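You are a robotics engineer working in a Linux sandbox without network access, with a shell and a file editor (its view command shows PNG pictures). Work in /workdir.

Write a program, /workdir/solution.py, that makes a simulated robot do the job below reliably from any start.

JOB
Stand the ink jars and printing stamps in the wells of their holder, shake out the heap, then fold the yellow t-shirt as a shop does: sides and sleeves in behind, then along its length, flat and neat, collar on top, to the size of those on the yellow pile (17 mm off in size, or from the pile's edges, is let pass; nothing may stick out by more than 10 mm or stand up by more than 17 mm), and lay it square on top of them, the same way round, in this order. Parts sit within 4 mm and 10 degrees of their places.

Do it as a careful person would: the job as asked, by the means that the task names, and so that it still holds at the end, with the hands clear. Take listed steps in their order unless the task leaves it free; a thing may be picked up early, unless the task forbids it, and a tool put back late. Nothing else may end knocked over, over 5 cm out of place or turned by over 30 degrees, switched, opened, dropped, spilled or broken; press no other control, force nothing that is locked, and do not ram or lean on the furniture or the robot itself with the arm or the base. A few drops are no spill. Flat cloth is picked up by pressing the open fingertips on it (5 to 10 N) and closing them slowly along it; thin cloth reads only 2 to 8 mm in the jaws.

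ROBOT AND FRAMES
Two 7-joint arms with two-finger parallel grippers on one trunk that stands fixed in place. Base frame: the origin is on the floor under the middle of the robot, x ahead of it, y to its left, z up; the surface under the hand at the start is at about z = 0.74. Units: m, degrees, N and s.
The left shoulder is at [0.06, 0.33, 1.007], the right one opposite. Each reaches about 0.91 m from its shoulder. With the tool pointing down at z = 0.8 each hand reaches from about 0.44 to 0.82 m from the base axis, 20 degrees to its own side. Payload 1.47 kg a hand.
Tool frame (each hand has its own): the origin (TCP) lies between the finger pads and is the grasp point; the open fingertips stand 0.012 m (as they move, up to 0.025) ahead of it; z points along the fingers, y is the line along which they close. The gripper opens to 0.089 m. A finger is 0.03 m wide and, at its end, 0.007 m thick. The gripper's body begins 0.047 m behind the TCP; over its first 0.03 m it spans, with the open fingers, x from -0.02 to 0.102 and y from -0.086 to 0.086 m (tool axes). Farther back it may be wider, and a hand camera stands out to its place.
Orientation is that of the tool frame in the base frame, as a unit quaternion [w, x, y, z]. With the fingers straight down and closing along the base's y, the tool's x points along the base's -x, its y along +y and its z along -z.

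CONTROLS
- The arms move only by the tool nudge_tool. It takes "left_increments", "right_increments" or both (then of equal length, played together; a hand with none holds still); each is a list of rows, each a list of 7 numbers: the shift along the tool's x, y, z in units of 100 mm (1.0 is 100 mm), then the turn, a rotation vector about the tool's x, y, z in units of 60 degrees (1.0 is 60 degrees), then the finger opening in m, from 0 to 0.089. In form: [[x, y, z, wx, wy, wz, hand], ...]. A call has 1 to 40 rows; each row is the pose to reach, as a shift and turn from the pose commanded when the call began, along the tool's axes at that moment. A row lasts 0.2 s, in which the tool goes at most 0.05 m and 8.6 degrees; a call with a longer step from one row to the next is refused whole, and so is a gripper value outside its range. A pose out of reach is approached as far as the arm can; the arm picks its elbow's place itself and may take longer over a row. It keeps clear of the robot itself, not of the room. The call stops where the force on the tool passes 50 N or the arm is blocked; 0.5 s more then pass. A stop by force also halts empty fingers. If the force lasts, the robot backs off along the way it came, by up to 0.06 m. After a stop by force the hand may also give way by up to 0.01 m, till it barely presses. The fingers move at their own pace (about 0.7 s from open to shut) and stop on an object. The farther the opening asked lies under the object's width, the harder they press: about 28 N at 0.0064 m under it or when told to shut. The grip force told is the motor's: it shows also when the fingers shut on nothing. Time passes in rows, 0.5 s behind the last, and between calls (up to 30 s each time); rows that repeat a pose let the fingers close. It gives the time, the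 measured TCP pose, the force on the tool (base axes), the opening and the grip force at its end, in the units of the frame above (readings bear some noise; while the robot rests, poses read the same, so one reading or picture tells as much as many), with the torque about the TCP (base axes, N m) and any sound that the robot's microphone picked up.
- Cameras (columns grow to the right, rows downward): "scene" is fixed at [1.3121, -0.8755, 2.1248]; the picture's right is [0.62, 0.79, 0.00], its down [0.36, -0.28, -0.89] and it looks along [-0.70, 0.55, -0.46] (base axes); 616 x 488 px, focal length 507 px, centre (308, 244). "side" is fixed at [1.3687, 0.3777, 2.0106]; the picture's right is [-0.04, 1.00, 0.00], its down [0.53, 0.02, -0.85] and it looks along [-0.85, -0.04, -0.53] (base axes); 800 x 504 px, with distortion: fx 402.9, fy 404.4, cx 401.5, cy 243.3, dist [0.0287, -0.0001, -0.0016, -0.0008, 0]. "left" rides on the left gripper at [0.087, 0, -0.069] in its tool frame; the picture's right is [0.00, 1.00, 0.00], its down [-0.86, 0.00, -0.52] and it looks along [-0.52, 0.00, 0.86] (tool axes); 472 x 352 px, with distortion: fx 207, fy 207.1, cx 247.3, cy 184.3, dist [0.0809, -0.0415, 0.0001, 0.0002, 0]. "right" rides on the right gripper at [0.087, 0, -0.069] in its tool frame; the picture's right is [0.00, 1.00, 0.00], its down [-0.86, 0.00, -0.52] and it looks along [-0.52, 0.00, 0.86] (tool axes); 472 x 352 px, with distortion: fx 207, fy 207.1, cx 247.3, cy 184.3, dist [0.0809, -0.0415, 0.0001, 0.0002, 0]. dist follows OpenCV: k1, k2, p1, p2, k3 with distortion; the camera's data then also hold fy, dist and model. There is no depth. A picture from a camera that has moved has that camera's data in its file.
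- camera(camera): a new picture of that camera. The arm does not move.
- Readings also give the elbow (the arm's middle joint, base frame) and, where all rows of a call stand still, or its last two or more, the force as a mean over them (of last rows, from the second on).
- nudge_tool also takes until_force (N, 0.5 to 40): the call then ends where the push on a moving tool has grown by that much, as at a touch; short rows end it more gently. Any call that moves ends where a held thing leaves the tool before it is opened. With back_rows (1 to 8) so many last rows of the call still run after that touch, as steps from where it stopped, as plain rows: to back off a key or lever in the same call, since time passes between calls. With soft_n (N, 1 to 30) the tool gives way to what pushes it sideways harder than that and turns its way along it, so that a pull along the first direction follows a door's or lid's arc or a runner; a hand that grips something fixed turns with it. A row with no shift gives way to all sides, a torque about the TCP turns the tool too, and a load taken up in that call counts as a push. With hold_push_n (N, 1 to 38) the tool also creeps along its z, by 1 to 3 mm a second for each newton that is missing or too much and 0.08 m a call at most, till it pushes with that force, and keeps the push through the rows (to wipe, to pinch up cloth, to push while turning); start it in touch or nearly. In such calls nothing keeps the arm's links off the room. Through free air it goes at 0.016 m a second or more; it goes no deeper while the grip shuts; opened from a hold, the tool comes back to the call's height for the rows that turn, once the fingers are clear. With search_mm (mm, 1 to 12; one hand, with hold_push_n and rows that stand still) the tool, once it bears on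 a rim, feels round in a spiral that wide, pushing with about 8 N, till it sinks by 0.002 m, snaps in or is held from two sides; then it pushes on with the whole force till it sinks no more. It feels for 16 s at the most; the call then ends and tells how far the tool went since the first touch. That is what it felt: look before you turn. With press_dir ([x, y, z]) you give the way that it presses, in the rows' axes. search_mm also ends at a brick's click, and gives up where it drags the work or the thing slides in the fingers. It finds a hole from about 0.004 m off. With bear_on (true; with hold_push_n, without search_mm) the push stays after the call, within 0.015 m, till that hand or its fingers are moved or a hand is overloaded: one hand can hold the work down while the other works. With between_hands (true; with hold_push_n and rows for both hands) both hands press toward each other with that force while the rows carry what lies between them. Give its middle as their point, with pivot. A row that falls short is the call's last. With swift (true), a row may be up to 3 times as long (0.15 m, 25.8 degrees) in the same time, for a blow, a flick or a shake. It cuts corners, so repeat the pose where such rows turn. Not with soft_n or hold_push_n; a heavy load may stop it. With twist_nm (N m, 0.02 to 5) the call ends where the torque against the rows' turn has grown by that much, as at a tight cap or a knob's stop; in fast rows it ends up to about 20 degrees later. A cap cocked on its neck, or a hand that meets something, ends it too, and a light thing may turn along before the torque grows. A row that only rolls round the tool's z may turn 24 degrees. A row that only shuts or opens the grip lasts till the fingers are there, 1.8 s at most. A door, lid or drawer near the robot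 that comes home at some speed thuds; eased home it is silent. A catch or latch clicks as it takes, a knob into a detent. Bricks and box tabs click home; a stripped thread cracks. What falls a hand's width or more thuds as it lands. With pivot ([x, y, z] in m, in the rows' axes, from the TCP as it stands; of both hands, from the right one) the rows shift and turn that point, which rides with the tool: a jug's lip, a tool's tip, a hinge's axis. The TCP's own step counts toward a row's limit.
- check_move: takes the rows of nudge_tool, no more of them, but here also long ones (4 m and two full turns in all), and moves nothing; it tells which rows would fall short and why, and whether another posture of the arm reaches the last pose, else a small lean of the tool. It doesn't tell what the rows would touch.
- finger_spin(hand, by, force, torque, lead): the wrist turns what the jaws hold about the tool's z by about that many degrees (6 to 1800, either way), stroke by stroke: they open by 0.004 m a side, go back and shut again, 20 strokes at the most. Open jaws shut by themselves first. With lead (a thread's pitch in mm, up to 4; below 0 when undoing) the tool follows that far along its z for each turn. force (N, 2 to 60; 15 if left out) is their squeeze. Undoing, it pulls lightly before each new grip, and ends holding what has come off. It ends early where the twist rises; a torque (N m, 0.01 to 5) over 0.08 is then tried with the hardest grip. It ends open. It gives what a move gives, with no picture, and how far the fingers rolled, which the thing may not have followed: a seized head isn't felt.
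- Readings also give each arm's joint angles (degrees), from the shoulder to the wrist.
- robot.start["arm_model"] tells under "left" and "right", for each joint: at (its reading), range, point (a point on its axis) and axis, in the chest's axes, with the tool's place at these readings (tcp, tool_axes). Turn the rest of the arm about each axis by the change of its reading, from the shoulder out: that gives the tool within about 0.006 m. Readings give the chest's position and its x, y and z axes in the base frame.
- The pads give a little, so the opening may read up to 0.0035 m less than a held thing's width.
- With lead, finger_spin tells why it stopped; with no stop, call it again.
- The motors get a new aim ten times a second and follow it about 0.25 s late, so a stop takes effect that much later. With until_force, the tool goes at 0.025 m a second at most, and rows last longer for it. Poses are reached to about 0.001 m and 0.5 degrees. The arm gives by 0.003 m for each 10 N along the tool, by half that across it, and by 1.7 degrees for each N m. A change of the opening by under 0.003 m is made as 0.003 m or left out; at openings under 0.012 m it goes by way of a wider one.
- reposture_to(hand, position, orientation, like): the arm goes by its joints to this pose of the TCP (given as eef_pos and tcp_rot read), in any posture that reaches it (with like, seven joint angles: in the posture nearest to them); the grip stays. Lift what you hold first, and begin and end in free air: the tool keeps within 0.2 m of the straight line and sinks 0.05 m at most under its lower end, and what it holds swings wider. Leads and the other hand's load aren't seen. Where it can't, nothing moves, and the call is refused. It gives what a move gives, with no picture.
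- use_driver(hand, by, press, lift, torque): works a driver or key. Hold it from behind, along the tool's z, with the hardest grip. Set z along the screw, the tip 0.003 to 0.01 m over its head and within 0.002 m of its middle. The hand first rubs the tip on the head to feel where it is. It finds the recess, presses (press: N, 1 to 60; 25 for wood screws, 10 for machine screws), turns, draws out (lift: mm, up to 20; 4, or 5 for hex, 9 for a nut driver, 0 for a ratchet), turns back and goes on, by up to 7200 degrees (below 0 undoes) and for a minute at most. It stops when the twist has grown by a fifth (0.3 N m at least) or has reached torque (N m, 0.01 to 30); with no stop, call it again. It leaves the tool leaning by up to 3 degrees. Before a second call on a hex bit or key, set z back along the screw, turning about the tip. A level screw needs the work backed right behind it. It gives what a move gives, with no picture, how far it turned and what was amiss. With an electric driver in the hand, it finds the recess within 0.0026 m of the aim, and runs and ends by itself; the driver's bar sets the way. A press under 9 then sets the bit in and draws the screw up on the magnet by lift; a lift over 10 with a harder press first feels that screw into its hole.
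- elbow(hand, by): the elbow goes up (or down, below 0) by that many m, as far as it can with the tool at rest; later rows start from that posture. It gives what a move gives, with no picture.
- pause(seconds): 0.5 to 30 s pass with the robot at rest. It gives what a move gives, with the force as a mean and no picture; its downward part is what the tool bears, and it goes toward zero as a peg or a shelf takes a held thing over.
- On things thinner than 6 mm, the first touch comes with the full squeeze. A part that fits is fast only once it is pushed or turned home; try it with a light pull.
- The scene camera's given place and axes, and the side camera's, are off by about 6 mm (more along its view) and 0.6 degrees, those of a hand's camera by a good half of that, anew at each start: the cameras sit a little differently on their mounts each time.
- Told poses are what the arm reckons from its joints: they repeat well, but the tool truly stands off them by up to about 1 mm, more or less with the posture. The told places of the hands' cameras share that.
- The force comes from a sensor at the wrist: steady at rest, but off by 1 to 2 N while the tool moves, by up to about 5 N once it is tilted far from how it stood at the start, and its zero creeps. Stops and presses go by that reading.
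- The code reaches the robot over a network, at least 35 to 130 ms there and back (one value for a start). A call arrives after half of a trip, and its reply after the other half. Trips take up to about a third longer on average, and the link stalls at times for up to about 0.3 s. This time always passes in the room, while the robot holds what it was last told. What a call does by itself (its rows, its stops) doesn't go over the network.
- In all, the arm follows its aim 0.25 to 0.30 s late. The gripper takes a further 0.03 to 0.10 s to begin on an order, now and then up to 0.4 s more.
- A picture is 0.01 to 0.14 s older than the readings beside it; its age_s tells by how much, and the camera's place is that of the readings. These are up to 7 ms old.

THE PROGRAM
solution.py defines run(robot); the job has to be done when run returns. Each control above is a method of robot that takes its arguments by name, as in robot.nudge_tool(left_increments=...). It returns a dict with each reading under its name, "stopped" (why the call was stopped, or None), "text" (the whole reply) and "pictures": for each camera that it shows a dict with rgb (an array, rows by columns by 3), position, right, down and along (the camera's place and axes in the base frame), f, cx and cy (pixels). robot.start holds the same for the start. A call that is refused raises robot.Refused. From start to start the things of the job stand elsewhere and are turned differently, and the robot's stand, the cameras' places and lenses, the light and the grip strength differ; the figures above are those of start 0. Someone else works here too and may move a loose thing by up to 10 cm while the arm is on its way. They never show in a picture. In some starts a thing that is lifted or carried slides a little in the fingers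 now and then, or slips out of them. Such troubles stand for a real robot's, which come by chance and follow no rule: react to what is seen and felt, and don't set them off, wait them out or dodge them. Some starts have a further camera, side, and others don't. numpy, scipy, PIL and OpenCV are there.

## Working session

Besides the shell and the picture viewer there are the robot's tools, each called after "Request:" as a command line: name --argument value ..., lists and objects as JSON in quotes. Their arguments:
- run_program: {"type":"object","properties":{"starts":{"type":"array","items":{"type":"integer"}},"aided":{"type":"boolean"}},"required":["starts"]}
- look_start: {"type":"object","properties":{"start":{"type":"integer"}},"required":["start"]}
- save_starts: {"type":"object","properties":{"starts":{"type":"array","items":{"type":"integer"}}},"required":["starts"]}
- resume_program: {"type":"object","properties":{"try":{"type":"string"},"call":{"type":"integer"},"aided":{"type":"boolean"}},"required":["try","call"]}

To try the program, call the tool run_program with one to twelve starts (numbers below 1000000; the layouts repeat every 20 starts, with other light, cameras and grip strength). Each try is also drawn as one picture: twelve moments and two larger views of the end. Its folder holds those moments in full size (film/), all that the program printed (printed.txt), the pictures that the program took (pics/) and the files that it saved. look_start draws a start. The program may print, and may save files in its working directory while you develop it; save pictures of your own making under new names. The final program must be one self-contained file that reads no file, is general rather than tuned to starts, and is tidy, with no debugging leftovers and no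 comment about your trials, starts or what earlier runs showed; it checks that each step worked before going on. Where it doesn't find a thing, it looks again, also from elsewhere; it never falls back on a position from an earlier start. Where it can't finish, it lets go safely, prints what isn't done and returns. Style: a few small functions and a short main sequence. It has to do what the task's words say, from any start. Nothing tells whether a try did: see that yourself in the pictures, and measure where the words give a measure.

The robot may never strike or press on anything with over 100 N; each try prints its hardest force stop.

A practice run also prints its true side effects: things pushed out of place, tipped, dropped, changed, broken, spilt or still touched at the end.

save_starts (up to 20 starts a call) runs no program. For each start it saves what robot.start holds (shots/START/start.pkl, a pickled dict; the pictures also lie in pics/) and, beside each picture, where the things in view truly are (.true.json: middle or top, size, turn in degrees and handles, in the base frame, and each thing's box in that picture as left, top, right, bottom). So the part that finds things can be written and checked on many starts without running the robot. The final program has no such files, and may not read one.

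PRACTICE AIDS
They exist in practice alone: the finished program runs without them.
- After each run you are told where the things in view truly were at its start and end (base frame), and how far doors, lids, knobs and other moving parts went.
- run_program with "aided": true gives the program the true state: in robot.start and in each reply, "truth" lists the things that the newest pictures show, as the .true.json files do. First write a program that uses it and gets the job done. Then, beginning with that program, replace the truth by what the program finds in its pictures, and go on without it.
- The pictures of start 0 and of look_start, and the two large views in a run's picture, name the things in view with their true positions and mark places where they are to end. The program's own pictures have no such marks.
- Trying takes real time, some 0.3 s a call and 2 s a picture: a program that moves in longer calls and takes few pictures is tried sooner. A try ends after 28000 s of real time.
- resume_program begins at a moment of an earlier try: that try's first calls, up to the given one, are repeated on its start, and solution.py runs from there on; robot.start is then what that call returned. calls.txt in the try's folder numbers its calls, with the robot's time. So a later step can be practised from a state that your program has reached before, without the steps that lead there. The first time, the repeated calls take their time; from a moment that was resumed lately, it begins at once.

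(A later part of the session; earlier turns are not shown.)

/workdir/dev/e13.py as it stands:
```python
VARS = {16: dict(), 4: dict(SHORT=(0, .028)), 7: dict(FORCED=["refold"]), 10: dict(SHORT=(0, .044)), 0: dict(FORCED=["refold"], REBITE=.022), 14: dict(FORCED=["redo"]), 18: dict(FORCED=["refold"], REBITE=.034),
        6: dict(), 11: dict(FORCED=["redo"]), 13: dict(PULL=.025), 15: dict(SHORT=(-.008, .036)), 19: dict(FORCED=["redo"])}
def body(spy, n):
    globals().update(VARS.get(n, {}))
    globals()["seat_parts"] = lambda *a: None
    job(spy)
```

```bash
cd /workdir/dev; cat f6_pile.py f7_main.py
```

```text
# ---------------------------------------------------------------- the pile
# Only the right hand reaches the pile where it stands, and the shirt needs two: the pile is slid near, and back afterwards.
# Its frame has its origin in its middle and runs towards the collar.

WIDTH, DEPTH, PILE_TOP = 0.186, 0.225, 0.782
PILE_AREA = np.array([0.55, -0.66])
SPAN, INSET, DROP, PULL, TIP, FOLD, SKEW = 0.058, 0.022, 0.014, 0.04, 12, 0.224, -1.5


def see_pile(arms, xy, course=None):
    """The pile's frame. Without a course that is about right, the notch of the neck tells which way round it lies."""
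    for _ in range(2):
        patch = see_yellow(arms, xy, 1.04, PILE_TOP - 0.008)[1]
        if np.linalg.norm(patch.centre - xy) < 0.05:
            break
        xy = patch.centre
    centre, size, angle = cv2.minAreaRect(patch.rim)
    if abs(np.sort(size) - [WIDTH, DEPTH]).max() > 0.06:
        raise Trouble("the pile is not to be told from other cloth")
    angle += 90 * (size[1] > size[0])
    if course is None:
        course = wrap(max(angle, angle + 180, key=lambda way: patch.distance(centre + ray(way) * max(size) / 2)))
    return Frame(centre + 0.003 * ray(course), course + wrap(angle - course, 180))


def arc(start, way, length, turn):
    """The frames through which the pile goes along a circle that starts off that many degrees left of its course."""
    frames = [start]
    for _ in range(10):
        frames.append(Frame(frames[-1].origin + ray(frames[-1].course + way + turn / 20) * length / 10, frames[-1].course + turn / 10))
    return frames


def place_beside(pile, strip):
    """The end of the push to its left that brings the pile beside the strip and within both hands' reach."""
    outline = box(-DEPTH / 2, DEPTH / 2, WIDTH / 2, 0)[::5]

    def cost(end):
        reach = np.linalg.norm(end.xy(np.full(2, 0.07), np.array([0.15, -0.15])) - SHOULDER["left"][:2], axis=1).max()
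        room = strip.distance(end.xy(outline[:, 1], outline[:, 0])).min()
        return 10 * max(reach - 0.765, 0) + 30 * max(0.05 - room, 0) + 10 * max(0.475 - end.origin[0], 0) - end.origin[1] + abs(end.course - 15) / 200

    return min((arc(pile, 90, length, turn)[-1] for length in np.arange(0.14, 0.5, 0.01) for turn in range(-40, 71, 5) if abs(turn) < 210 * length), key=cost)


def push_pile(arms, pile, goal, slant):
    """Pushes the pile along a circle, with both fingers low on its side. They close up when the hand has to lean sideways."""
    distance = np.linalg.norm(goal.origin - pile.origin)
    turn = np.clip(wrap(goal.course - pile.course), -240 * distance, 240 * distance)
    off = wrap(heading(goal.origin - pile.origin) - pile.course - turn / 2)
    way = 90 * round(off / 90)
    frames = arc(pile, way, distance / np.sinc(turn / 360), turn)
    frames = [Frame(frame.origin + share * (goal.origin - frames[-1].origin), frame.course + way) for frame, share in zip(frames, np.linspace(0, 1, 11))]
    half, aside = (WIDTH if way % 180 else DEPTH) / 2 + 0.015, np.clip(-0.009 * np.radians(turn) / distance, -0.025, 0.025)
    yaw = nearest_yaw("right", pile.origin, frames[0].course + 180) - frames[0].course

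    def behind(frame, gap=0.0, z=0.003):
        tip = at(frame.xy(aside, -half - gap), TABLE + z)
        lean = lean_to_reach("right", tip, slant * frame.along)
        return dict(tip=tip, yaw=yaw + frame.course, lean=lean, grip=np.clip(0.42 / max(abs(lean @ frame.left), 1), 0.02, OPEN))

    arms.go("right", *(behind(frames[0], 0.02, 0.14)[key] for key in ("tip", "yaw", "lean")))
    arms.move(dict(right=behind(frames[0], 0.02, 0.075)), {})
    if arms.move(dict(right=behind(frames[0], 0.018, 0.012)), until_force=6):
        raise Trouble("the fingers met something beside the pile")
    arms.move(dict(right=behind(frames[0], 0.01, 0.006), step=0.008),
              *(dict(right=behind(frame, z=0.003 + 0.002 * (frame is frames[0]))) for frame in frames), step=0.02)
    arms.move(dict(right=behind(frames[-1], 0.012, 0.01)), dict(right=behind(frames[-1], 0.02, 0.14)))


def slide_pile(arms, pile, goal, slant):
    """Pushes the pile until it is seen at the goal: its new frame."""
    for _ in range(4):
        try:
            push_pile(arms, pile, goal, slant)
            pile = goal
        except Trouble:
            put_down(arms)
            pile = min(pile, goal, key=lambda frame: np.linalg.norm(frame.origin - arms.pose("right")["tip"][:2]))
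        pile = see_pile(arms, pile.origin, pile.course)
        if np.linalg.norm(pile.origin - goal.origin) < 0.035:
            return pile
    raise Trouble("the pile does not go where it is pushed")


def fold_onto_pile(arms, pile):
    """Lifts the strip by its fold line, so that both halves hang, and draws them out on the pile with the collar's half on top."""
    patch, frame = see_strip(arms)
    fold = patch.ends(frame, np.arange(-0.07, 0.07, 0.005))[1].max() - FOLD
    right, left = patch.sides(frame, [fold])[:, 0]
    half = max((left - right) / 2 - INSET, 0.068)
    grips = [(frame.xy((left + right) / 2 + side * half, fold - SPAN / 2), frame.along) for side in (1, -1)]
    pinch(arms, share_out(grips), SPAN, meet=0.5, leans={hand: -SIDE[hand] * 8 * frame.left for hand in HANDS}, yaw=heading(-across(frame)))
    check_hold(arms, 0.0055)
    laid, width = Frame(pile.xy(-0.002, SPAN / 2 - 0.119), pile.course + SKEW), apart(arms)
    lift(arms, frame, fold, PILE_TOP + 0.24, width)
    lift(arms, laid, 0.2 + PULL, PILE_TOP + 0.24, width)
    legs = [pair(laid, v, PILE_TOP + z, width) for v, z in ((0.2 + PULL, 0.2 - PULL / 2), (0.13 + PULL / 2, 0.15), (0.05 + PULL * 0.7, 0.06), (0.01 + PULL / 2, 0.027), (0, DROP))]
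    for leg in legs[-2:]:
        for hand in HANDS:
            leg[hand]["lean"] = leg[hand]["lean"] + TIP * laid.along
    arms.move({"rows": 3}, *legs, step=0.022)
    check_hold(arms)
    let_go(arms, {hand: -laid.along for hand in HANDS}, 0)


def pat_flat(arms, pile):
    arms.park("left")
    arms.go("right", at(pile.xy(-0.05, 0.07), 0.88), pile.course)
    places = pile.xy(0.05 * np.array([-1, 1, 1, -1, -1, 1]), np.repeat([0.07, -0.01, -0.088], 2))
    arms.move(*(dict(right=dict(tip=at(place, PILE_TOP + z), grip=0.05)) for place in places for z in (0.055, 0.011, 0.011, 0.055)), step=0.02)


def lies_square(arms, pile):
    """The outline of shirt and pile together is hardly larger than the pile's."""
    u, v = pile.uv(see_yellow(arms, pile.origin, 1.04, PILE_TOP + 0.008)[1].points)
    return abs(u).max() < 0.114 and np.ptp(u) < 0.211 and abs(v).max() < 0.134 and np.ptp(v) < 0.25 and not FORCE("redo")


def clear_pile(arms, pile):
    """Takes the shirt off the pile and lays it on the bench."""
    points = see_yellow(arms, pile.origin, 1.2)[1].points
    end = points[np.linalg.norm(points - pile.origin, axis=1).argmax()]
    out = unit(end - pile.origin)
    place, base = (end - 0.04 * out, TABLE) if np.linalg.norm(end - pile.origin) > 0.2 else (pile.xy(0, 0.04) - 0.013 * out, PILE_TOP)
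    pinch(arms, dict(right=(place, out)), 0.026, meet=0.5, base=base)
    path = [at(place, 1.2), at(BENCH.xy(-0.03, 0.08), 1.2), at(BENCH.xy(-0.03, 0.1), 1.0), at(BENCH.xy(-0.03, 0.36), TABLE + 0.04)]
    arms.move(*(dict(right=dict(tip=tip)) for tip in path))
    put_down(arms)

# ---------------------------------------------------------------- the job

def fill_holder(arms):
    arms.park("right")
    seat_parts(arms, calibrate(arms, find_holder(arms)))


def stack_shirt(arms, pile):
    """Folds the strip onto the pile, and tells whether it lies well."""
    try:
        fold_onto_pile(arms, pile)
        pat_flat(arms, pile)
        return lies_square(arms, pile)
    except Trouble:
        put_down(arms)
        return False


def fold_shirt(arms):
    home = None
    for attempts_left in (2, 1, 0):
        strip = make_strip(arms)
        pile = see_pile(arms, PILE_AREA)
        home = home or pile
        pile = slide_pile(arms, pile, place_beside(pile, strip), 4)
        done = stack_shirt(arms, pile)
        if attempts_left and not done:
            try:
                clear_pile(arms, pile)
            except Trouble:
                put_down(arms)
        slide_pile(arms, pile, home, 12)
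        if done:
            return
    raise Trouble("it does not lie square")


def run(robot):
    arms = Arms(robot)
    for step, undone in ((fill_holder, "The jars and stamps are not all in their wells"), (fold_shirt, "The shirt is not folded on the pile in its place")):
        try:
            step(arms)
        except (Trouble, robot.Refused) as trouble:
            print(f"{undone}: {trouble}.")
            put_down(arms)
```

```bash
cd /workdir/dev; cat mk.py brief.sh meas.py sheet.py; python3 mk.py e13.py; wc /workdir/solution.py
```

```text
import sys, pickle, glob
K={tuple(pickle.load(open(f'/workdir/shots/{i}/start.pkl','rb'))['left_eef_pos'][:2]):i for i in range(20)}
src=''.join(open(f).read()+'\n' for f in sorted(glob.glob('/workdir/dev/f[0-9]_*.py'))+['/workdir/dev/d0_dev.py']+sys.argv[1:])
src+=f"\nKEYS={K}\ndef start_no(robot):\n    p=robot.start['left_eef_pos']\n    return KEYS[min(KEYS,key=lambda k:abs(k[0]-p[0])+abs(k[1]-p[1]))]\n"
compile(src,'s','exec'); open('/workdir/solution.py','w').write(src)
for d in "$@"; do echo "== $d $(grep -v '^  \[' $d/log.txt | grep -v -E '^(SNAP [0-9]+ (raw|start|pile0)|  |Traceback|solution|calibrate|Trouble)' | sed -E 's/SNAP [0-9]+ //; s/ call / c/; s/ real / r/; s/lower_into True/in/; s/ t [0-9.]+//; s/F\(/(/; s/(0\.[0-9]{3})[0-9]/\1/g' | cut -c1-110 | tr '\n' '|')"; done
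exec(open('/workdir/dev/load.py').read())
def strip(f):
    p=L(f); t=p['truth']; patch=min(yellow_patches(p,.748),key=lambda q:np.linalg.norm(q.centre-t['centre'][:2])); fr=BENCH
    rows=np.array([.03,.1,.17,.22,.28,.33,.37]); s=patch.sides(fr,rows); nu,nv=fr.uv(np.array(t['neck'][:2])); e=patch.ends(fr,np.arange(-.07,.07,.005))
    print(f.split('/')[-2][9:],'R',(1000*s[0]).round().astype(int),'L',(1000*s[1]).round().astype(int),'W',(1000*(s[1]-s[0])).round().astype(int),'neck %d'%(1000*nu),'hem %d top %d'%(1000*np.median(e[0]),1000*e[1].max()),t['top_z'],'cuffs',[tuple(int(1000*x) for x in fr.uv(np.array(c[:2]))) for c in t['own_corners'][2:]])
def packet(f):
    p=L(f); t=p['truth']; sl=max([q for q in p['all'] if 'folded' in q['name']] or [None],key=lambda q:q['centre'][2] if q else 0)
    if sl is None:
        for g in sorted(glob.glob(os.path.dirname(f)+'/shot_*_push.pkl')):
            if g<f: sl=max([q for q in L(g)['all'] if 'folded' in q['name']],key=lambda q:q['centre'][2])
    fr=Frame(sl['centre'][:2],sl['yaw']+90); patch=min(yellow_patches(p,.79),key=lambda q:np.linalg.norm(q.centre-t['centre'][:2]))
    s=patch.sides(fr,[-.09,-.04,.02,.075]); e=patch.ends(fr,[-.075,-.05,0,.05,.075]); u,v=fr.uv(patch.points); I=lambda a:(1000*np.array(a)).round().astype(int)
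    print(f.split('/')[-2][9:],f[-6:-4],'box',I([u.min(),u.max(),v.min(),v.max()]),'R',I(s[0]),'L',I(s[1]),'fold',I(e[0]),'top',I(e[1]),t['top_z'],'hem',[tuple(I(fr.uv(np.array(c[:2]))).tolist()) for c in t['own_corners'][:2]],'cuff',[tuple(I(fr.uv(np.array(c[:2]))).tolist()) for c in t['own_corners'][2:]])
if __name__=='__main__':
    for f in sys.argv[1:]: (strip if '_S' in f[-8:] else packet)(f)
import sys, glob, os, pickle, cv2, numpy as np
sys.path.insert(0,'/workdir/dev')
exec(open('/workdir/dev/load.py').read())
def hmap(p, c, half=0.17, res=0.002, z0=0.735, z1=0.85):
    xy=np.asarray(c)+np.stack(np.meshgrid(np.arange(-half,half,res),np.arange(-half,half,res),indexing='ij'),-1)
    zs=np.arange(z0,z1,0.002); S=[]
    for z in zs:
        a,b=[np.log(colours(q,xy,z).sum(2)+20) for q in (p,p['mate'])]
        a,b=[cv2.GaussianBlur(t,(0,0),0.6)-cv2.GaussianBlur(t,(0,0),3) for t in (a,b)]
        G=lambda t:cv2.GaussianBlur(t,(0,0),2.6)
        S.append(G(a*b)/np.sqrt(G(a*a)*G(b*b)+1e-9))
    S=gaussian_filter1d(np.array(S),0.8,axis=0); h=cv2.medianBlur(zs[S.argmax(0)].astype(np.float32),5)
    return xy,h,S.max(0)
def tile(f,size=340):
    p=L(f); T=[]
    if 'raw' in f: 
        im=p['rgb'][...,::-1]; T=[cv2.resize(im,(int(size*im.shape[1]/im.shape[0]),size),interpolation=cv2.INTER_AREA)]
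    else:
        t=p.get('truth'); half=float(os.environ.get('H',0.24))
        c=t['centre'][:2] if t and not ('pile0' in f or 'near' in f) else (p['position']+p['along']*(0.76-p['position'][2])/p['along'][2])[:2]
        z=t['centre'][2]+0.005 if t else 0.75
        res=2*half/size; xy=np.asarray(c)+np.stack(np.meshgrid(*[np.arange(size)*res-half]*2,indexing='ij'),-1)
        im=colours(p,xy,z); im=(im*min(2,200/np.percentile(im[...,0],97))).clip(0,255).astype(np.uint8)[...,::-1].copy()
        if t:
            for q,col in zip(t['own_corners']+[t['neck']],[(0,0,255),(255,0,255),(255,0,0),(255,255,0),(255,255,255)]): cv2.circle(im,(int((q[1]-c[1]+half)/res),int((q[0]-c[0]+half)/res)),3,col,1)
            cv2.putText(im,'%.3f'%t['top_z'],(3,size-5),0,0.42,(255,255,255),1)
        T=[im]
        if 'mate' in p and not os.environ.get('NOH'):
            xy,h,q=hmap(p,c,half); r,g,b=colours(p,xy,z).transpose(2,0,1); m=(r-b>0.42*r+4)
            base=0.782 if t and t['centre'][2]>0.775 else 0.74
            v=cv2.applyColorMap(((h-base)/0.05*255).clip(0,255).astype(np.uint8),cv2.COLORMAP_TURBO); v[~m]=0
            v=cv2.resize(v,(size,size)); k=cv2.erode(m.astype(np.uint8),np.ones((7,7)))>0
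            if k.any(): cv2.putText(v,'p10/50/90/99 '+' '.join('%d'%(1000*(x-base)) for x in np.percentile(h[k],[10,50,90,99])),(3,size-5),0,0.42,(255,255,255),1)
            T.append(v)
    im=np.hstack(T); cv2.putText(im,f.split('/')[-2].split('start')[-1]+' '+os.path.basename(f)[5:-4],(3,12),0,0.42,(255,255,255),1); return im
if __name__=='__main__':
    out,size,W=sys.argv[1],int(sys.argv[2]),int(sys.argv[3]); rows=[[]]
    for f in sys.argv[4:]:
        if f=='/': rows.append([]); continue
        im=tile(f,size)
        if sum(t.shape[1] for t in rows[-1])+im.shape[1]>W: rows.append([])
        rows[-1].append(im)
    rows=[np.hstack(r) for r in rows if r]; W=max(r.shape[1] for r in rows)
    cv2.imwrite(out,np.vstack([cv2.copyMakeBorder(r,0,0,0,W-r.shape[1],0) for r in rows]))
 1089  6790 55083 /workdir/solution.py
```

Request:
run_program --starts '[16,4,7,10,0,14,18,6,11,13,15,19]' --aided true

```text
start 16: the program ran to its end; ended at 293 s after 123 calls; force stops 0; side effects: none; picture: runs/019_start16/film.png
truly, at the start (base frame, m): fabric ink jar middle [0.315, 0.128, 0.775], turned -90.0 degrees; fabric ink jar middle [0.383, 0.14, 0.775], turned -90.0 degrees; fabric ink jar middle [0.451, 0.128, 0.775], turned -90.0 degrees; printing stamp middle [0.516, 0.133, 0.767], turned -90.0 degrees; printing stamp middle [0.572, 0.133, 0.767], turned -90.0 degrees; yellow t-shirt middle [0.323, -0.133, 0.772], its own corners (two of the hem, then the upper outer ends) [[0.244, -0.138, 0.741], [0.316, -0.129, 0.741], [0.372, -0.231, 0.741], [0.268, -0.056, 0.741]], the middle of its top edge [0.407, -0.155, 0.745], 21% lying open; ink holder middle [0.44, 0.246, 0.757], turned -90.0 degrees; ink board middle [0.44, 0.188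, 0.748], turned -90.0 degrees
truly, at the end (base frame, m): fabric ink jar middle [0.315, 0.128, 0.775], turned -90.0 degrees; fabric ink jar middle [0.383, 0.14, 0.775], turned -90.0 degrees; fabric ink jar middle [0.451, 0.128, 0.775], turned -90.0 degrees; printing stamp middle [0.516, 0.133, 0.767], turned -90.0 degrees; printing stamp middle [0.572, 0.133, 0.767], turned -90.0 degrees; yellow t-shirt middle [0.674, -0.717, 0.793], its own corners (two of the hem, then the upper outer ends) [[0.778, -0.708, 0.789], [0.742, -0.785, 0.786], [0.729, -0.695, 0.801], [0.712, -0.756, 0.795]], the middle of its top edge [0.778, -0.764, 0.783], 29% lying open; folded yellow t-shirt middle [0.687, -0.713, 0.771], turned -106.0 degrees; folded yellow t-shirt middle [0.686, -0.716, 0.75], turned -108.0 degrees; ink holder middle [0.44, 0.246, 0.757], turned -90.0 degrees; ink board middle [0.44, 0.188, 0.748], turned -90.0 degrees

start 4: the program ran to its end; ended at 246 s after 108 calls; force stops 0; side effects: none; picture: runs/019_start4/film.png
truly, at the start (base frame, m): fabric ink jar middle [0.315, 0.128, 0.775], turned -90.0 degrees; fabric ink jar middle [0.383, 0.14, 0.775], turned -90.0 degrees; fabric ink jar middle [0.451, 0.128, 0.775], turned -90.0 degrees; printing stamp middle [0.516, 0.133, 0.767], turned -90.0 degrees; printing stamp middle [0.572, 0.133, 0.767], turned -90.0 degrees; yellow t-shirt middle [0.317, -0.151, 0.772], its own corners (two of the hem, then the upper outer ends) [[0.396, -0.147, 0.741], [0.324, -0.156, 0.741], [0.268, -0.053, 0.741], [0.372, -0.228, 0.741]], the middle of its top edge [0.233, -0.129, 0.745], 21% lying open; ink holder middle [0.44, 0.246, 0.757], turned -90.0 degrees; ink board middle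 [0.44, 0.188, 0.748], turned -90.0 degrees
truly, at the end (base frame, m): fabric ink jar middle [0.315, 0.128, 0.775], turned -90.0 degrees; fabric ink jar middle [0.383, 0.14, 0.775], turned -90.0 degrees; fabric ink jar middle [0.451, 0.128, 0.775], turned -90.0 degrees; printing stamp middle [0.516, 0.133, 0.767], turned -90.0 degrees; printing stamp middle [0.572, 0.133, 0.767], turned -90.0 degrees; yellow t-shirt middle [0.59, -0.619, 0.793], its own corners (two of the hem, then the upper outer ends) [[0.69, -0.622, 0.787], [0.628, -0.705, 0.791], [0.644, -0.63, 0.792], [0.618, -0.672, 0.791]], the middle of its top edge [0.695, -0.671, 0.783], 30% lying open; ink holder middle [0.44, 0.246, 0.757], turned -90.0 degrees; ink board middle [0.44, 0.188, 0.748], turned -90.0 degrees

start 7: the program ran to its end; ended at 422 s after 245 calls; force stops 0; side effects: none; picture: runs/019_start7/film.png
truly, at the start (base frame, m): fabric ink jar middle [0.315, 0.128, 0.775], turned -90.0 degrees; fabric ink jar middle [0.383, 0.14, 0.775], turned -90.0 degrees; fabric ink jar middle [0.451, 0.128, 0.775], turned -90.0 degrees; printing stamp middle [0.516, 0.133, 0.767], turned -90.0 degrees; printing stamp middle [0.572, 0.133, 0.767], turned -90.0 degrees; yellow t-shirt middle [0.317, -0.151, 0.772], its own corners (two of the hem, then the upper outer ends) [[0.396, -0.147, 0.741], [0.324, -0.156, 0.741], [0.268, -0.053, 0.741], [0.372, -0.228, 0.741]], the middle of its top edge [0.233, -0.129, 0.745], 21% lying open; ink holder middle [0.44, 0.246, 0.757], turned -90.0 degrees; ink board middle [0.44, 0.188, 0.748], turned -90.0 degrees
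truly, at the end (base frame, m): fabric ink jar middle [0.315, 0.128, 0.775], turned -90.0 degrees; fabric ink jar middle [0.383, 0.14, 0.775], turned -90.0 degrees; fabric ink jar middle [0.451, 0.128, 0.775], turned -90.0 degrees; printing stamp middle [0.516, 0.133, 0.767], turned -90.0 degrees; printing stamp middle [0.572, 0.133, 0.767], turned -90.0 degrees; yellow t-shirt middle [0.482, -0.026, 0.75], its own corners (two of the hem, then the upper outer ends) [[0.264, 0.021, 0.742], [0.269, -0.087, 0.75], [0.594, 0.043, 0.75], [0.604, -0.085, 0.741]], the middle of its top edge [0.666, -0.042, 0.742], 46% lying open; type leaflet middle [0.909, 0.108, 0.873], turned -90.0 degrees; ink board middle [0.44, 0.188, 0.748], turned -90.0 degrees; ink holder middle [0.44, 0.246, 0.757], turned -90.0 degrees
The shirt is not folded on the pile in its place: the shirt does not lie flat.

start 10: the program ran to its end; ended at 251 s after 107 calls; force stops 0; side effects: none; picture: runs/019_start10/film.png
truly, at the start (base frame, m): fabric ink jar middle [0.315, 0.128, 0.775], turned -90.0 degrees; fabric ink jar middle [0.383, 0.14, 0.775], turned -90.0 degrees; fabric ink jar middle [0.451, 0.128, 0.775], turned -90.0 degrees; printing stamp middle [0.516, 0.133, 0.767], turned -90.0 degrees; printing stamp middle [0.572, 0.133, 0.767], turned -90.0 degrees; yellow t-shirt middle [0.317, -0.151, 0.772], its own corners (two of the hem, then the upper outer ends) [[0.396, -0.147, 0.741], [0.324, -0.156, 0.741], [0.268, -0.053, 0.741], [0.372, -0.228, 0.741]], the middle of its top edge [0.233, -0.129, 0.745], 21% lying open; ink holder middle [0.44, 0.246, 0.757], turned -90.0 degrees; ink board middle [0.44, 0.188, 0.748], turned -90.0 degrees
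truly, at the end (base frame, m): fabric ink jar middle [0.315, 0.128, 0.775], turned -90.0 degrees; fabric ink jar middle [0.383, 0.14, 0.775], turned -90.0 degrees; fabric ink jar middle [0.451, 0.128, 0.775], turned -90.0 degrees; printing stamp middle [0.516, 0.133, 0.767], turned -90.0 degrees; printing stamp middle [0.572, 0.133, 0.767], turned -90.0 degrees; yellow t-shirt middle [0.634, -0.702, 0.795], its own corners (two of the hem, then the upper outer ends) [[0.734, -0.672, 0.788], [0.708, -0.775, 0.791], [0.688, -0.662, 0.803], [0.681, -0.714, 0.786]], the middle of its top edge [0.746, -0.735, 0.783], 29% lying open; folded yellow t-shirt middle [0.644, -0.696, 0.771], turned -103.0 degrees; folded yellow t-shirt middle [0.642, -0.701, 0.75], turned -105.0 degrees; ink holder middle [0.44, 0.246, 0.757], turned -90.0 degrees; ink board middle [0.44, 0.188, 0.748], turned -90.0 degrees

start 0: the program ran to its end; ended at 930 s after 408 calls; force stops 0; side effects: none; picture: runs/019_start0/film.png
truly, at the start (base frame, m): fabric ink jar middle [0.315, 0.128, 0.775], turned -90.0 degrees; fabric ink jar middle [0.383, 0.14, 0.775], turned -90.0 degrees; fabric ink jar middle [0.451, 0.128, 0.775], turned -90.0 degrees; printing stamp middle [0.516, 0.133, 0.767], turned -90.0 degrees; printing stamp middle [0.572, 0.133, 0.767], turned -90.0 degrees; yellow t-shirt middle [0.323, -0.133, 0.772], its own corners (two of the hem, then the upper outer ends) [[0.244, -0.138, 0.741], [0.316, -0.129, 0.741], [0.372, -0.231, 0.741], [0.268, -0.056, 0.741]], the middle of its top edge [0.407, -0.155, 0.745], 21% lying open; ink holder middle [0.44, 0.246, 0.757], turned -90.0 degrees; ink board middle [0.44, 0.188, 0.748], turned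 -90.0 degrees
truly, at the end (base frame, m): fabric ink jar middle [0.315, 0.128, 0.775], turned -90.0 degrees; fabric ink jar middle [0.383, 0.14, 0.775], turned -90.0 degrees; fabric ink jar middle [0.451, 0.128, 0.775], turned -90.0 degrees; printing stamp middle [0.516, 0.133, 0.767], turned -90.0 degrees; printing stamp middle [0.572, 0.133, 0.767], turned -90.0 degrees; yellow t-shirt middle [0.544, -0.667, 0.794], its own corners (two of the hem, then the upper outer ends) [[0.614, -0.602, 0.79], [0.656, -0.68, 0.783], [0.56, -0.623, 0.799], [0.599, -0.653, 0.786]], the middle of its top edge [0.651, -0.626, 0.783], 29% lying open; folded yellow t-shirt middle [0.553, -0.658, 0.771], turned -66.0 degrees; folded yellow t-shirt middle [0.553, -0.665, 0.75], turned -67.0 degrees; ink holder middle [0.44, 0.246, 0.757], turned -90.0 degrees; ink board middle [0.44, 0.188, 0.748], turned -90.0 degrees

start 14: the program ran to its end; ended at 302 s after 137 calls; force stops 0; side effects: none; picture: runs/019_start14/film.png
truly, at the start (base frame, m): fabric ink jar middle [0.315, 0.128, 0.775], turned -90.0 degrees; fabric ink jar middle [0.383, 0.14, 0.775], turned -90.0 degrees; fabric ink jar middle [0.451, 0.128, 0.775], turned -90.0 degrees; printing stamp middle [0.516, 0.133, 0.767], turned -90.0 degrees; printing stamp middle [0.572, 0.133, 0.767], turned -90.0 degrees; yellow t-shirt middle [0.317, -0.151, 0.772], its own corners (two of the hem, then the upper outer ends) [[0.396, -0.147, 0.741], [0.324, -0.156, 0.741], [0.268, -0.053, 0.741], [0.372, -0.228, 0.741]], the middle of its top edge [0.233, -0.129, 0.745], 21% lying open; ink holder middle [0.44, 0.246, 0.757], turned -90.0 degrees; ink board middle [0.44, 0.188, 0.748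], turned -90.0 degrees
truly, at the end (base frame, m): fabric ink jar middle [0.315, 0.128, 0.775], turned -90.0 degrees; fabric ink jar middle [0.383, 0.14, 0.775], turned -90.0 degrees; fabric ink jar middle [0.451, 0.128, 0.775], turned -90.0 degrees; printing stamp middle [0.516, 0.133, 0.767], turned -90.0 degrees; printing stamp middle [0.572, 0.133, 0.767], turned -90.0 degrees; yellow t-shirt middle [0.502, -0.409, 0.755], its own corners (two of the hem, then the upper outer ends) [[0.412, -0.236, 0.75], [0.324, -0.43, 0.752], [0.502, -0.527, 0.745], [0.467, -0.341, 0.753]], the middle of its top edge [0.624, -0.411, 0.742], 44% lying open; ink holder middle [0.44, 0.246, 0.757], turned -90.0 degrees; folded yellow t-shirt middle [0.476, -0.64, 0.771], turned -88.0 degrees; folded yellow t-shirt middle [0.477, -0.643, 0.75], turned -89.0 degrees; ink board middle [0.44, 0.188, 0.748], turned -90.0 degrees
The shirt is not folded on the pile in its place: the pile is not to be told from other cloth.

start 18: the program ran to its end; ended at 389 s after 170 calls; force stops 0; side effects: none; picture: runs/019_start18/film.png
truly, at the start (base frame, m): fabric ink jar middle [0.315, 0.128, 0.775], turned -90.0 degrees; fabric ink jar middle [0.383, 0.14, 0.775], turned -90.0 degrees; fabric ink jar middle [0.451, 0.128, 0.775], turned -90.0 degrees; printing stamp middle [0.516, 0.133, 0.767], turned -90.0 degrees; printing stamp middle [0.572, 0.133, 0.767], turned -90.0 degrees; yellow t-shirt middle [0.317, -0.151, 0.772], its own corners (two of the hem, then the upper outer ends) [[0.396, -0.147, 0.741], [0.324, -0.156, 0.741], [0.268, -0.053, 0.741], [0.372, -0.228, 0.741]], the middle of its top edge [0.233, -0.129, 0.745], 21% lying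 open; ink holder middle [0.44, 0.246, 0.757], turned -90.0 degrees; ink board middle [0.44, 0.188, 0.748], turned -90.0 degrees
truly, at the end (base frame, m): fabric ink jar middle [0.315, 0.128, 0.775], turned -90.0 degrees; fabric ink jar middle [0.383, 0.14, 0.775], turned -90.0 degrees; fabric ink jar middle [0.451, 0.128, 0.775], turned -90.0 degrees; printing stamp middle [0.516, 0.133, 0.767], turned -90.0 degrees; printing stamp middle [0.572, 0.133, 0.767], turned -90.0 degrees; yellow t-shirt middle [0.57, -0.513, 0.756], its own corners (two of the hem, then the upper outer ends) [[0.528, -0.349, 0.747], [0.48, -0.374, 0.76], [0.479, -0.554, 0.742], [0.646, -0.461, 0.759]], the middle of its top edge [0.672, -0.573, 0.748], 40% lying open; ink holder middle [0.44, 0.246, 0.757], turned -90.0 degrees; folded yellow t-shirt middle [0.487, -0.718, 0.771], turned -108.0 degrees; folded yellow t-shirt middle [0.483, -0.719, 0.75], turned -110.0 degrees; ink board middle [0.44, 0.188, 0.748], turned -90.0 degrees
The shirt is not folded on the pile in its place: the pile is not to be told from other cloth.

start 6: the program ran to its end; ended at 337 s after 137 calls; force stops 0; side effects: none; picture: runs/019_start6/film.png
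truly, at the start (base frame, m): fabric ink jar middle [0.315, 0.128, 0.775], turned -90.0 degrees; fabric ink jar middle [0.383, 0.14, 0.775], turned -90.0 degrees; fabric ink jar middle [0.451, 0.128, 0.775], turned -90.0 degrees; printing stamp middle [0.516, 0.133, 0.767], turned -90.0 degrees; printing stamp middle [0.572, 0.133, 0.767], turned -90.0 degrees; yellow t-shirt middle [0.323, -0.133, 0.772], its own corners (two of the hem, then the upper outer ends) [[0.244, -0.138, 0.741], [0.316, -0.129, 0.741], [0.372, -0.231, 0.741], [0.268, -0.056, 0.741]], the middle of its top edge [0.407, -0.155, 0.745], 21% lying open; ink holder middle [0.44, 0.246, 0.757], turned -90.0 degrees; ink board middle [0.44, 0.188, 0.748], turned -90.0 degrees
truly, at the end (base frame, m): fabric ink jar middle [0.315, 0.128, 0.775], turned -90.0 degrees; fabric ink jar middle [0.383, 0.14, 0.775], turned -90.0 degrees; fabric ink jar middle [0.451, 0.128, 0.775], turned -90.0 degrees; printing stamp middle [0.516, 0.133, 0.767], turned -90.0 degrees; printing stamp middle [0.572, 0.133, 0.767], turned -90.0 degrees; yellow t-shirt middle [0.503, -0.739, 0.792], its own corners (two of the hem, then the upper outer ends) [[0.596, -0.709, 0.791], [0.583, -0.855, 0.753], [0.558, -0.701, 0.796], [0.565, -0.738, 0.788]], the middle of its top edge [0.619, -0.747, 0.783], 30% lying open; ink holder middle [0.44, 0.246, 0.757], turned -90.0 degrees; ink board middle [0.44, 0.188, 0.748], turned -90.0 degrees

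start 11: the program ran to its end; ended at 502 s after 269 calls; force stops 0; side effects: none; picture: runs/019_start11/film.png
truly, at the start (base frame, m): fabric ink jar middle [0.315, 0.128, 0.775], turned -90.0 degrees; fabric ink jar middle [0.383, 0.14, 0.775], turned -90.0 degrees; fabric ink jar middle [0.451, 0.128, 0.775], turned -90.0 degrees; printing stamp middle [0.516, 0.133, 0.767], turned -90.0 degrees; printing stamp middle [0.572, 0.133, 0.767], turned -90.0 degrees; yellow t-shirt middle [0.323, -0.133, 0.772], its own corners (two of the hem, then the upper outer ends) [[0.244, -0.138, 0.741], [0.316, -0.129, 0.741], [0.372, -0.231, 0.741], [0.268, -0.056, 0.741]], the middle of its top edge [0.407, -0.155, 0.745], 21% lying open; ink holder middle [0.44, 0.246, 0.757], turned -90.0 degrees; ink board middle [0.44, 0.188, 0.748], turned -90.0 degrees
truly, at the end (base frame, m): fabric ink jar middle [0.315, 0.128, 0.775], turned -90.0 degrees; fabric ink jar middle [0.383, 0.14, 0.775], turned -90.0 degrees; fabric ink jar middle [0.451, 0.128, 0.775], turned -90.0 degrees; printing stamp middle [0.516, 0.133, 0.767], turned -90.0 degrees; printing stamp middle [0.572, 0.133, 0.767], turned -90.0 degrees; yellow t-shirt middle [0.343, -0.235, 0.747], its own corners (two of the hem, then the upper outer ends) [[0.265, 0.021, 0.742], [0.461, -0.082, 0.742], [0.438, -0.411, 0.741], [0.47, -0.247, 0.744]], the middle of its top edge [0.3, -0.415, 0.761], 60% lying open; ink holder middle [0.44, 0.246, 0.757], turned -90.0 degrees; ink board middle [0.44, 0.188, 0.748], turned -90.0 degrees; folded yellow t-shirt middle [0.592, -0.76, 0.771], turned -89.0 degrees; folded yellow t-shirt middle [0.592, -0.763, 0.75], turned -91.0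 degrees
The shirt is not folded on the pile in its place: the shirt does not lie flat.

start 13: the program ran to its end; ended at 350 s after 152 calls; force stops 0; side effects: none; picture: runs/019_start13/film.png
truly, at the start (base frame, m): fabric ink jar middle [0.315, 0.128, 0.775], turned -90.0 degrees; fabric ink jar middle [0.383, 0.14, 0.775], turned -90.0 degrees; fabric ink jar middle [0.451, 0.128, 0.775], turned -90.0 degrees; printing stamp middle [0.516, 0.133, 0.767], turned -90.0 degrees; printing stamp middle [0.572, 0.133, 0.767], turned -90.0 degrees; yellow t-shirt middle [0.323, -0.133, 0.772], its own corners (two of the hem, then the upper outer ends) [[0.244, -0.138, 0.741], [0.316, -0.129, 0.741], [0.372, -0.231, 0.741], [0.268, -0.056, 0.741]], the middle of its top edge [0.407, -0.155, 0.745], 21% lying open; ink board middle [0.44, 0.188, 0.748], turned -90.0 degrees
truly, at the end (base frame, m): fabric ink jar middle [0.315, 0.128, 0.775], turned -90.0 degrees; fabric ink jar middle [0.383, 0.14, 0.775], turned -90.0 degrees; fabric ink jar middle [0.451, 0.128, 0.775], turned -90.0 degrees; printing stamp middle [0.516, 0.133, 0.767], turned -90.0 degrees; printing stamp middle [0.572, 0.133, 0.767], turned -90.0 degrees; yellow t-shirt middle [0.478, -0.665, 0.794], its own corners (two of the hem, then the upper outer ends) [[0.573, -0.654, 0.79], [0.549, -0.745, 0.789], [0.542, -0.643, 0.803], [0.519, -0.69, 0.79]], the middle of its top edge [0.583, -0.719, 0.783], 30% lying open; folded yellow t-shirt middle [0.491, -0.662, 0.771], turned -109.0 degrees; folded yellow t-shirt middle [0.486, -0.663, 0.75], turned -110.0 degrees; ink holder middle [0.44, 0.246, 0.757], turned -90.0 degrees; ink board middle [0.44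, 0.188, 0.748], turned -90.0 degrees

start 15: the program ran to its end; ended at 245 s after 107 calls; force stops 0; side effects: none; picture: runs/019_start15/film.png
truly, at the start (base frame, m): fabric ink jar middle [0.315, 0.128, 0.775], turned -90.0 degrees; fabric ink jar middle [0.383, 0.14, 0.775], turned -90.0 degrees; fabric ink jar middle [0.451, 0.128, 0.775], turned -90.0 degrees; printing stamp middle [0.516, 0.133, 0.767], turned -90.0 degrees; printing stamp middle [0.572, 0.133, 0.767], turned -90.0 degrees; yellow t-shirt middle [0.317, -0.151, 0.772], its own corners (two of the hem, then the upper outer ends) [[0.396, -0.147, 0.741], [0.324, -0.156, 0.741], [0.268, -0.053, 0.741], [0.372, -0.228, 0.741]], the middle of its top edge [0.233, -0.129, 0.745], 21% lying open; ink holder middle [0.44, 0.246, 0.757], turned -90.0 degrees; ink board middle [0.44, 0.188, 0.748], turned -90.0 degrees
truly, at the end (base frame, m): fabric ink jar middle [0.315, 0.128, 0.775], turned -90.0 degrees; fabric ink jar middle [0.383, 0.14, 0.775], turned -90.0 degrees; fabric ink jar middle [0.451, 0.128, 0.775], turned -90.0 degrees; printing stamp middle [0.516, 0.133, 0.767], turned -90.0 degrees; printing stamp middle [0.572, 0.133, 0.767], turned -90.0 degrees; yellow t-shirt middle [0.644, -0.633, 0.793], its own corners (two of the hem, then the upper outer ends) [[0.737, -0.58, 0.787], [0.714, -0.723, 0.79], [0.683, -0.622, 0.794], [0.699, -0.679, 0.787]], the middle of its top edge [0.758, -0.641, 0.783], 29% lying open; folded yellow t-shirt middle [0.654, -0.64, 0.771], turned -102.0 degrees; folded yellow t-shirt middle [0.653, -0.645, 0.75], turned -102.0 degrees; ink holder middle [0.44, 0.246, 0.757], turned -90.0 degrees; ink board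 middle [0.44, 0.188, 0.748], turned -90.0 degrees

start 19: the program ran to its end; ended at 737 s after 386 calls; force stops 0; side effects: none; picture: runs/019_start19/film.png
truly, at the start (base frame, m): fabric ink jar middle [0.315, 0.128, 0.775], turned -90.0 degrees; fabric ink jar middle [0.383, 0.14, 0.775], turned -90.0 degrees; fabric ink jar middle [0.451, 0.128, 0.775], turned -90.0 degrees; printing stamp middle [0.516, 0.133, 0.767], turned -90.0 degrees; printing stamp middle [0.572, 0.133, 0.767], turned -90.0 degrees; yellow t-shirt middle [0.317, -0.151, 0.772], its own corners (two of the hem, then the upper outer ends) [[0.396, -0.147, 0.741], [0.324, -0.156, 0.741], [0.268, -0.053, 0.741], [0.372, -0.228, 0.741]], the middle of its top edge [0.233, -0.129, 0.745], 21% lying open; ink holder middle [0.44, 0.246, 0.757], turned -90.0 degrees; ink board middle [0.44, 0.188, 0.748], turned -90.0 degrees
truly, at the end (base frame, m): fabric ink jar middle [0.315, 0.128, 0.775], turned -90.0 degrees; fabric ink jar middle [0.383, 0.14, 0.775], turned -90.0 degrees; fabric ink jar middle [0.451, 0.128, 0.775], turned -90.0 degrees; printing stamp middle [0.516, 0.133, 0.767], turned -90.0 degrees; printing stamp middle [0.572, 0.133, 0.767], turned -90.0 degrees; yellow t-shirt middle [0.479, -0.019, 0.75], its own corners (two of the hem, then the upper outer ends) [[0.268, 0.011, 0.742], [0.276, -0.111, 0.744], [0.589, 0.044, 0.748], [0.608, -0.069, 0.742]], the middle of its top edge [0.658, -0.044, 0.742], 48% lying open; type leaflet middle [0.909, 0.108, 0.873], turned -90.0 degrees; ink board middle [0.44, 0.188, 0.748], turned -90.0 degrees; ink holder middle [0.44, 0.246, 0.757], turned -90.0 degrees
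The shirt is not folded on the pile in its place: the shirt does not lie flat.
```

```bash
cd /workdir; mkdir -p dev/old/019; cp dev/f*.py dev/old/019/; sh dev/brief.sh runs/019_start{16,4,10,6,13,15,0,7}
```

```text
== runs/019_start16 draw_taut 0.421|shake_out 0.421|A c33 0.782 r330|find_hem (0.562,-0.207,179.5)|is_face_up False|draw_taut 0.422|shake_out 0.422|A c49 0.769 r547|find_hem (0.318,-0.211,3.9)|is_face_up True|lay_by_hem True|B c63 0.776 r686|find_hem (0.279,-0.114,349.5)|is_face_up True|lies_open True|draw_taut 0.353|S c79 0.764 r992|see_strip (patch,(0.257,-0.026,-0.9))|measure_strip ([-0.014  0.010],0.004)|S c82 0.764 r998|S c85 0.764 r1002|see_pile (0.688,-0.717,-15.0)|place_beside (0.598,-0.313,40.0)|push c93 0.764 r1033|see_pile (0.588,-0.315,45.0)|push c96 0.764 r1038|see_strip (patch,(0.257,-0.025,-0.8))|P c115 0.811 r1386|lies_square True|push c123 0.811 r1490|see_pile (0.681,-0.718,-22.2)|
== runs/019_start4 draw_taut 0.419|shake_out 0.419|A c34 0.773 r328|find_hem (0.528,-0.212,181.7)|is_face_up True|lay_by_hem True|B c49 0.777 r502|find_hem (0.690,-0.154,189.4)|is_face_up True|lies_open True|draw_taut 0.339|S c65 0.77 r692|see_strip (patch,(0.253,-0.030,-1.1))|measure_strip ([-0.012  0.000],0.004)|S c68 0.77 r697|S c71 0.77 r702|see_pile (0.598,-0.621,-26.6)|place_beside (0.565,-0.310,38.4)|push c79 0.77 r729|see_pile (0.562,-0.313,45.0)|push c82 0.77 r733|see_strip (patch,(0.253,-0.030,-1.0))|P c100 0.813 r1130|lies_square True|push c108 0.812 r1227|see_pile (0.600,-0.623,-24.2)|
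== runs/019_start10 draw_taut 0.422|shake_out 0.422|A c33 0.777 r326|find_hem (0.568,-0.173,185.0)|is_face_up True|lay_by_hem True|B c48 0.768 r466|find_hem (0.693,-0.153,189.4)|is_face_up True|lies_open True|draw_taut 0.362|S c64 0.765 r635|see_strip (patch,(0.257,-0.029,0.0))|measure_strip ([-0.010  0.001],0.009)|S c67 0.765 r640|S c70 0.765 r643|see_pile (0.645,-0.700,-12.3)|place_beside (0.556,-0.303,37.7)|push c78 0.765 r667|see_pile (0.555,-0.306,42.4)|push c81 0.765 r671|see_strip (patch,(0.258,-0.029,0.0))|P c99 0.813 r1060|lies_square True|push c107 0.813 r1192|see_pile (0.645,-0.705,-14.5)|
== runs/019_start6 draw_taut 0.421|shake_out 0.421|A c33 0.786 r351|find_hem (0.544,-0.208,177.5)|is_face_up False|draw_taut 0.422|shake_out 0.422|A c49 0.769 r571|find_hem (0.324,-0.206,3.4)|is_face_up True|lay_by_hem True|B c63 0.773 r734|find_hem (0.276,-0.114,351.0)|is_face_up True|lies_open True|draw_taut 0.358|S c79 0.775 r915|see_strip (patch,(0.266,-0.034,0.0))|measure_strip ([-0.01   -0.000],0.013)|draw_taut 0.354|S c94 0.763 r1114|see_strip (patch,(0.259,-0.029,-0.5))|measure_strip ([-0.008   0.010],0.005)|S c97 0.763 r1120|S c100 0.763 r1125|see_pile (0.513,-0.738,0.0)|place_beside (0.473,-0.290,10.0)|push c108 0.763 r1152|see_pile (0.468,-0.292,12.1)|push c111 0.763 r1157|see_strip (patch,(0.259,-0.029,-0.3))|P c129 0.809 r1519|lies_square True|push c137 0.81 r1619|see_pile (0.510,-0.743,-3.2)|
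== runs/019_start13 draw_taut 0.422|shake_out 0.422|A c32 0.781 r319|find_hem (0.559,-0.203,179.6)|is_face_up False|draw_taut 0.422|shake_out 0.422|A c47 0.765 r520|find_hem (0.323,-0.213,4.9)|is_face_up True|lay_by_hem True|B c62 0.772 r672|find_hem (0.282,-0.115,349.5)|is_face_up True|lies_open True|draw_taut 0.358|S c78 0.772 r964|see_strip (patch,(0.259,-0.027,-0.8))|measure_strip ([-0.005  0.013],0.010)|draw_taut 0.364|S c94 0.766 r1163|see_strip (patch,(0.262,-0.033,1.5))|measure_strip ([0.004 0.020],0.003)|draw_taut 0.361|S c109 0.773 r1343|see_strip (patch,(0.261,-0.033,4.0))|measure_strip ([0.000 0.01  ],0.006)|S c112 0.773 r1348|S c115 0.773 r1353|see_pile (0.492,-0.667,-18.4)|place_beside (0.499,-0.273,16.6)|push c123 0.773 r1380|see_pile (0.493,-0.274,19.6)|push c126 0.773 r1384|see_strip (patch,(0.261,-0.032,4.0))|P c144 0.813 r1675|lies_square True|push c152 0.813 r1754|see_pile (0.488,-0.667,-24.0)|
== runs/019_start15 draw_taut 0.422|shake_out 0.422|A c33 0.772 r513|find_hem (0.572,-0.171,185.1)|is_face_up True|lay_by_hem True|B c48 0.774 r935|find_hem (0.690,-0.153,190.8)|is_face_up True|lies_open True|draw_taut 0.348|S c64 0.773 r1143|see_strip (patch,(0.260,-0.038,0.5))|measure_strip ([-0.003  0.006],0.011)|S c67 0.773 r1148|S c70 0.773 r1152|see_pile (0.657,-0.639,-8.8)|place_beside (0.560,-0.304,41.2)|push c78 0.773 r1176|see_pile (0.553,-0.309,45.9)|push c81 0.773 r1180|see_strip (patch,(0.261,-0.036,0.2))|P c99 0.813 r1502|lies_square True|push c107 0.813 r1590|see_pile (0.650,-0.637,-6.8)|
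== runs/019_start0 draw_taut 0.422|shake_out 0.422|A c33 0.779 r342|find_hem (0.555,-0.218,176.3)|is_face_up True|lay_by_hem True|B c47 0.771 r499|find_hem (0.701,-0.156,189.7)|is_face_up False|draw_taut 0.421|shake_out 0.421|A c64 0.769 r734|find_hem (0.351,-0.201,358.8)|is_face_up False|lay_by_hem True|B c79 0.777 r899|find_hem (0.275,-0.111,349.9)|is_face_up True|lies_open True|draw_taut 0.360|S c96 0.767 r1079|see_strip (patch,(0.261,-0.033,0.0))|measure_strip ([-0.015  0.005],0.008)|FORCED refold|draw_taut 0.360|S c112 0.78 r1277|see_strip (patch,(0.262,-0.045,2.8))|measure_strip ([-0.025  0.013],0.011)|draw_taut 0.348|S c128 0.784 r1427|see_strip (patch,(0.255,-0.059,7.3))|measure_strip ([-0.015  0.021],0.018)|draw_taut 0.338|S c144 0.789 r1655|see_strip (patch,(0.251,-0.074,12.4))|measure_strip ([-0.010  0.007],0.033)|S c147 0.789 r1658|S c150 0.789 r1662|draw_taut 0.421|shake_out 0.421|A c167 0.773 r1828|find_hem None|A c170 0.773 r1833|draw_taut 0.412|shake_out 0.412|A c186 0.777 r2011|find_hem None|A c189 0.777 r2015|draw_taut 0.404|shake_out 0.404|A c206 0.8 r2236|find_hem None|A c209 0.8 r2239|draw_taut 0.392|shake_out 0.392|A c225 0.805 r2410|find_hem None|A c228 0.805 r2413|draw_taut 0.389|shake_out 0.389|A c244 0.796 r2615|find_hem None|A c247 0.796 r2619|draw_taut 0.421|shake_out 0.421|A c264 0.774 r2815|find_hem None|A c267 0.774 r2819|draw_taut 0.421|shake_out 0.421|A c283 0.771 r3005|find_hem None|A c286 0.771 r3009|draw_taut 0.413|shake_out 0.413|A c303 0.789 r3361|find_hem None|A c306 0.789 r3365|draw_taut 0.421|shake_out 0.421|A c322 0.784 r3553|find_hem (0.538,-0.207,179.1)|is_face_up False|draw_taut 0.421|shake_out 0.421|A c337 0.791 r3722|find_hem (0.308,-0.211,3.7)|is_face_up True|lay_by_hem True|B c352 0.77 r3847|find_hem (0.283,-0.109,347.5)|is_face_up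 True|lies_open True|draw_taut 0.350|S c368 0.769 r3956|see_strip (patch,(0.258,-0.029,-0.4))|measure_strip ([-0.006  0.008],0.007)|S c371 0.769 r3960|see_pile (0.558,-0.657,34.7)|place_beside (0.442,-0.281,-0.3)|push c379 0.769 r3982|see_pile (0.441,-0.282,2.4)|push c382 0.769 r3985|see_strip (patch,(0.259,-0.028,-0.4))|P c400 0.813 r4275|lies_square True|push c408 0.813 r4418|see_pile (0.554,-0.664,20.8)|
== runs/019_start7 draw_taut 0.422|shake_out 0.422|A c34 0.773 r339|find_hem (0.561,-0.163,187.2)|is_face_up True|lay_by_hem True|B c49 0.771 r475|find_hem (0.687,-0.153,189.9)|is_face_up True|lies_open True|draw_taut 0.353|S c64 0.771 r666|see_strip (patch,(0.259,-0.028,-1.1))|measure_strip ([-0.007  0.008],0.013)|draw_taut 0.353|S c80 0.766 r866|see_strip (patch,(0.260,-0.030,-0.6))|measure_strip ([0.006 0.014],0.010)|draw_taut 0.354|S c96 0.77 r1054|see_strip (patch,(0.262,-0.026,1.1))|measure_strip ([0.000 0.008],0.014)|draw_taut 0.349|S c112 0.778 r1256|see_strip (patch,(0.265,-0.028,0.2))|measure_strip ([0.    0.002],0.013)|S c115 0.778 r1260|S c118 0.778 r1265|TROUBLE shake_out 119 the left arm found no way: it found no way there; nothing moved|put_down None|badA c123 0.778 r1276|badA c126 0.778 r1280|TROUBLE shake_out 127 the left arm found no way: it found no way there; nothing moved|put_down None|badA c131 0.778 r1291|badA c134 0.778 r1294|TROUBLE shake_out 135 the left arm found no way: it found no way there; nothing moved|put_down None|badA c140 0.778 r1306|badA c143 0.778 r1310|TROUBLE shake_out 144 the left arm found no way: it found no way there; nothing moved|put_down None|badA c149 0.778 r1320|badA c152 0.778 r1325|TROUBLE shake_out 153 the left arm found no way: it found no way there; nothing moved|put_down None|badA c157 0.778 r1335|badA c160 0.778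 r1339|TROUBLE shake_out 161 the left arm found no way: it found no way there; nothing moved|put_down None|badA c165 0.778 r1349|badA c168 0.778 r1353|TROUBLE shake_out 169 the left arm found no way: it found no way there; nothing moved|put_down None|badA c173 0.778 r1363|badA c176 0.778 r1366|TROUBLE shake_out 177 the left arm found no way: it found no way there; nothing moved|put_down None|badA c181 0.778 r1376|badA c184 0.778 r1378|TROUBLE shake_out 185 the left arm found no way: it found no way there; nothing moved|put_down None|badA c189 0.778 r1388|badA c192 0.778 r1391|TROUBLE shake_out 193 the left arm found no way: it found no way there; nothing moved|put_down None|badA c198 0.778 r1401|badA c201 0.778 r1405|TROUBLE shake_out 202 the left arm found no way: it found no way there; nothing moved|put_down None|badA c207 0.778 r1416|badA c210 0.778 r1419|TROUBLE shake_out 211 the left arm found no way: it found no way there; nothing moved|put_down None|badA c216 0.778 r1431|badA c219 0.778 r1435|TROUBLE shake_out 220 the left arm found no way: it found no way there; nothing moved|put_down None|badA c224 0.778 r1444|badA c227 0.778 r1447|TROUBLE shake_out 228 the left arm found no way: it found no way there; nothing moved|put_down None|put_down None|
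```

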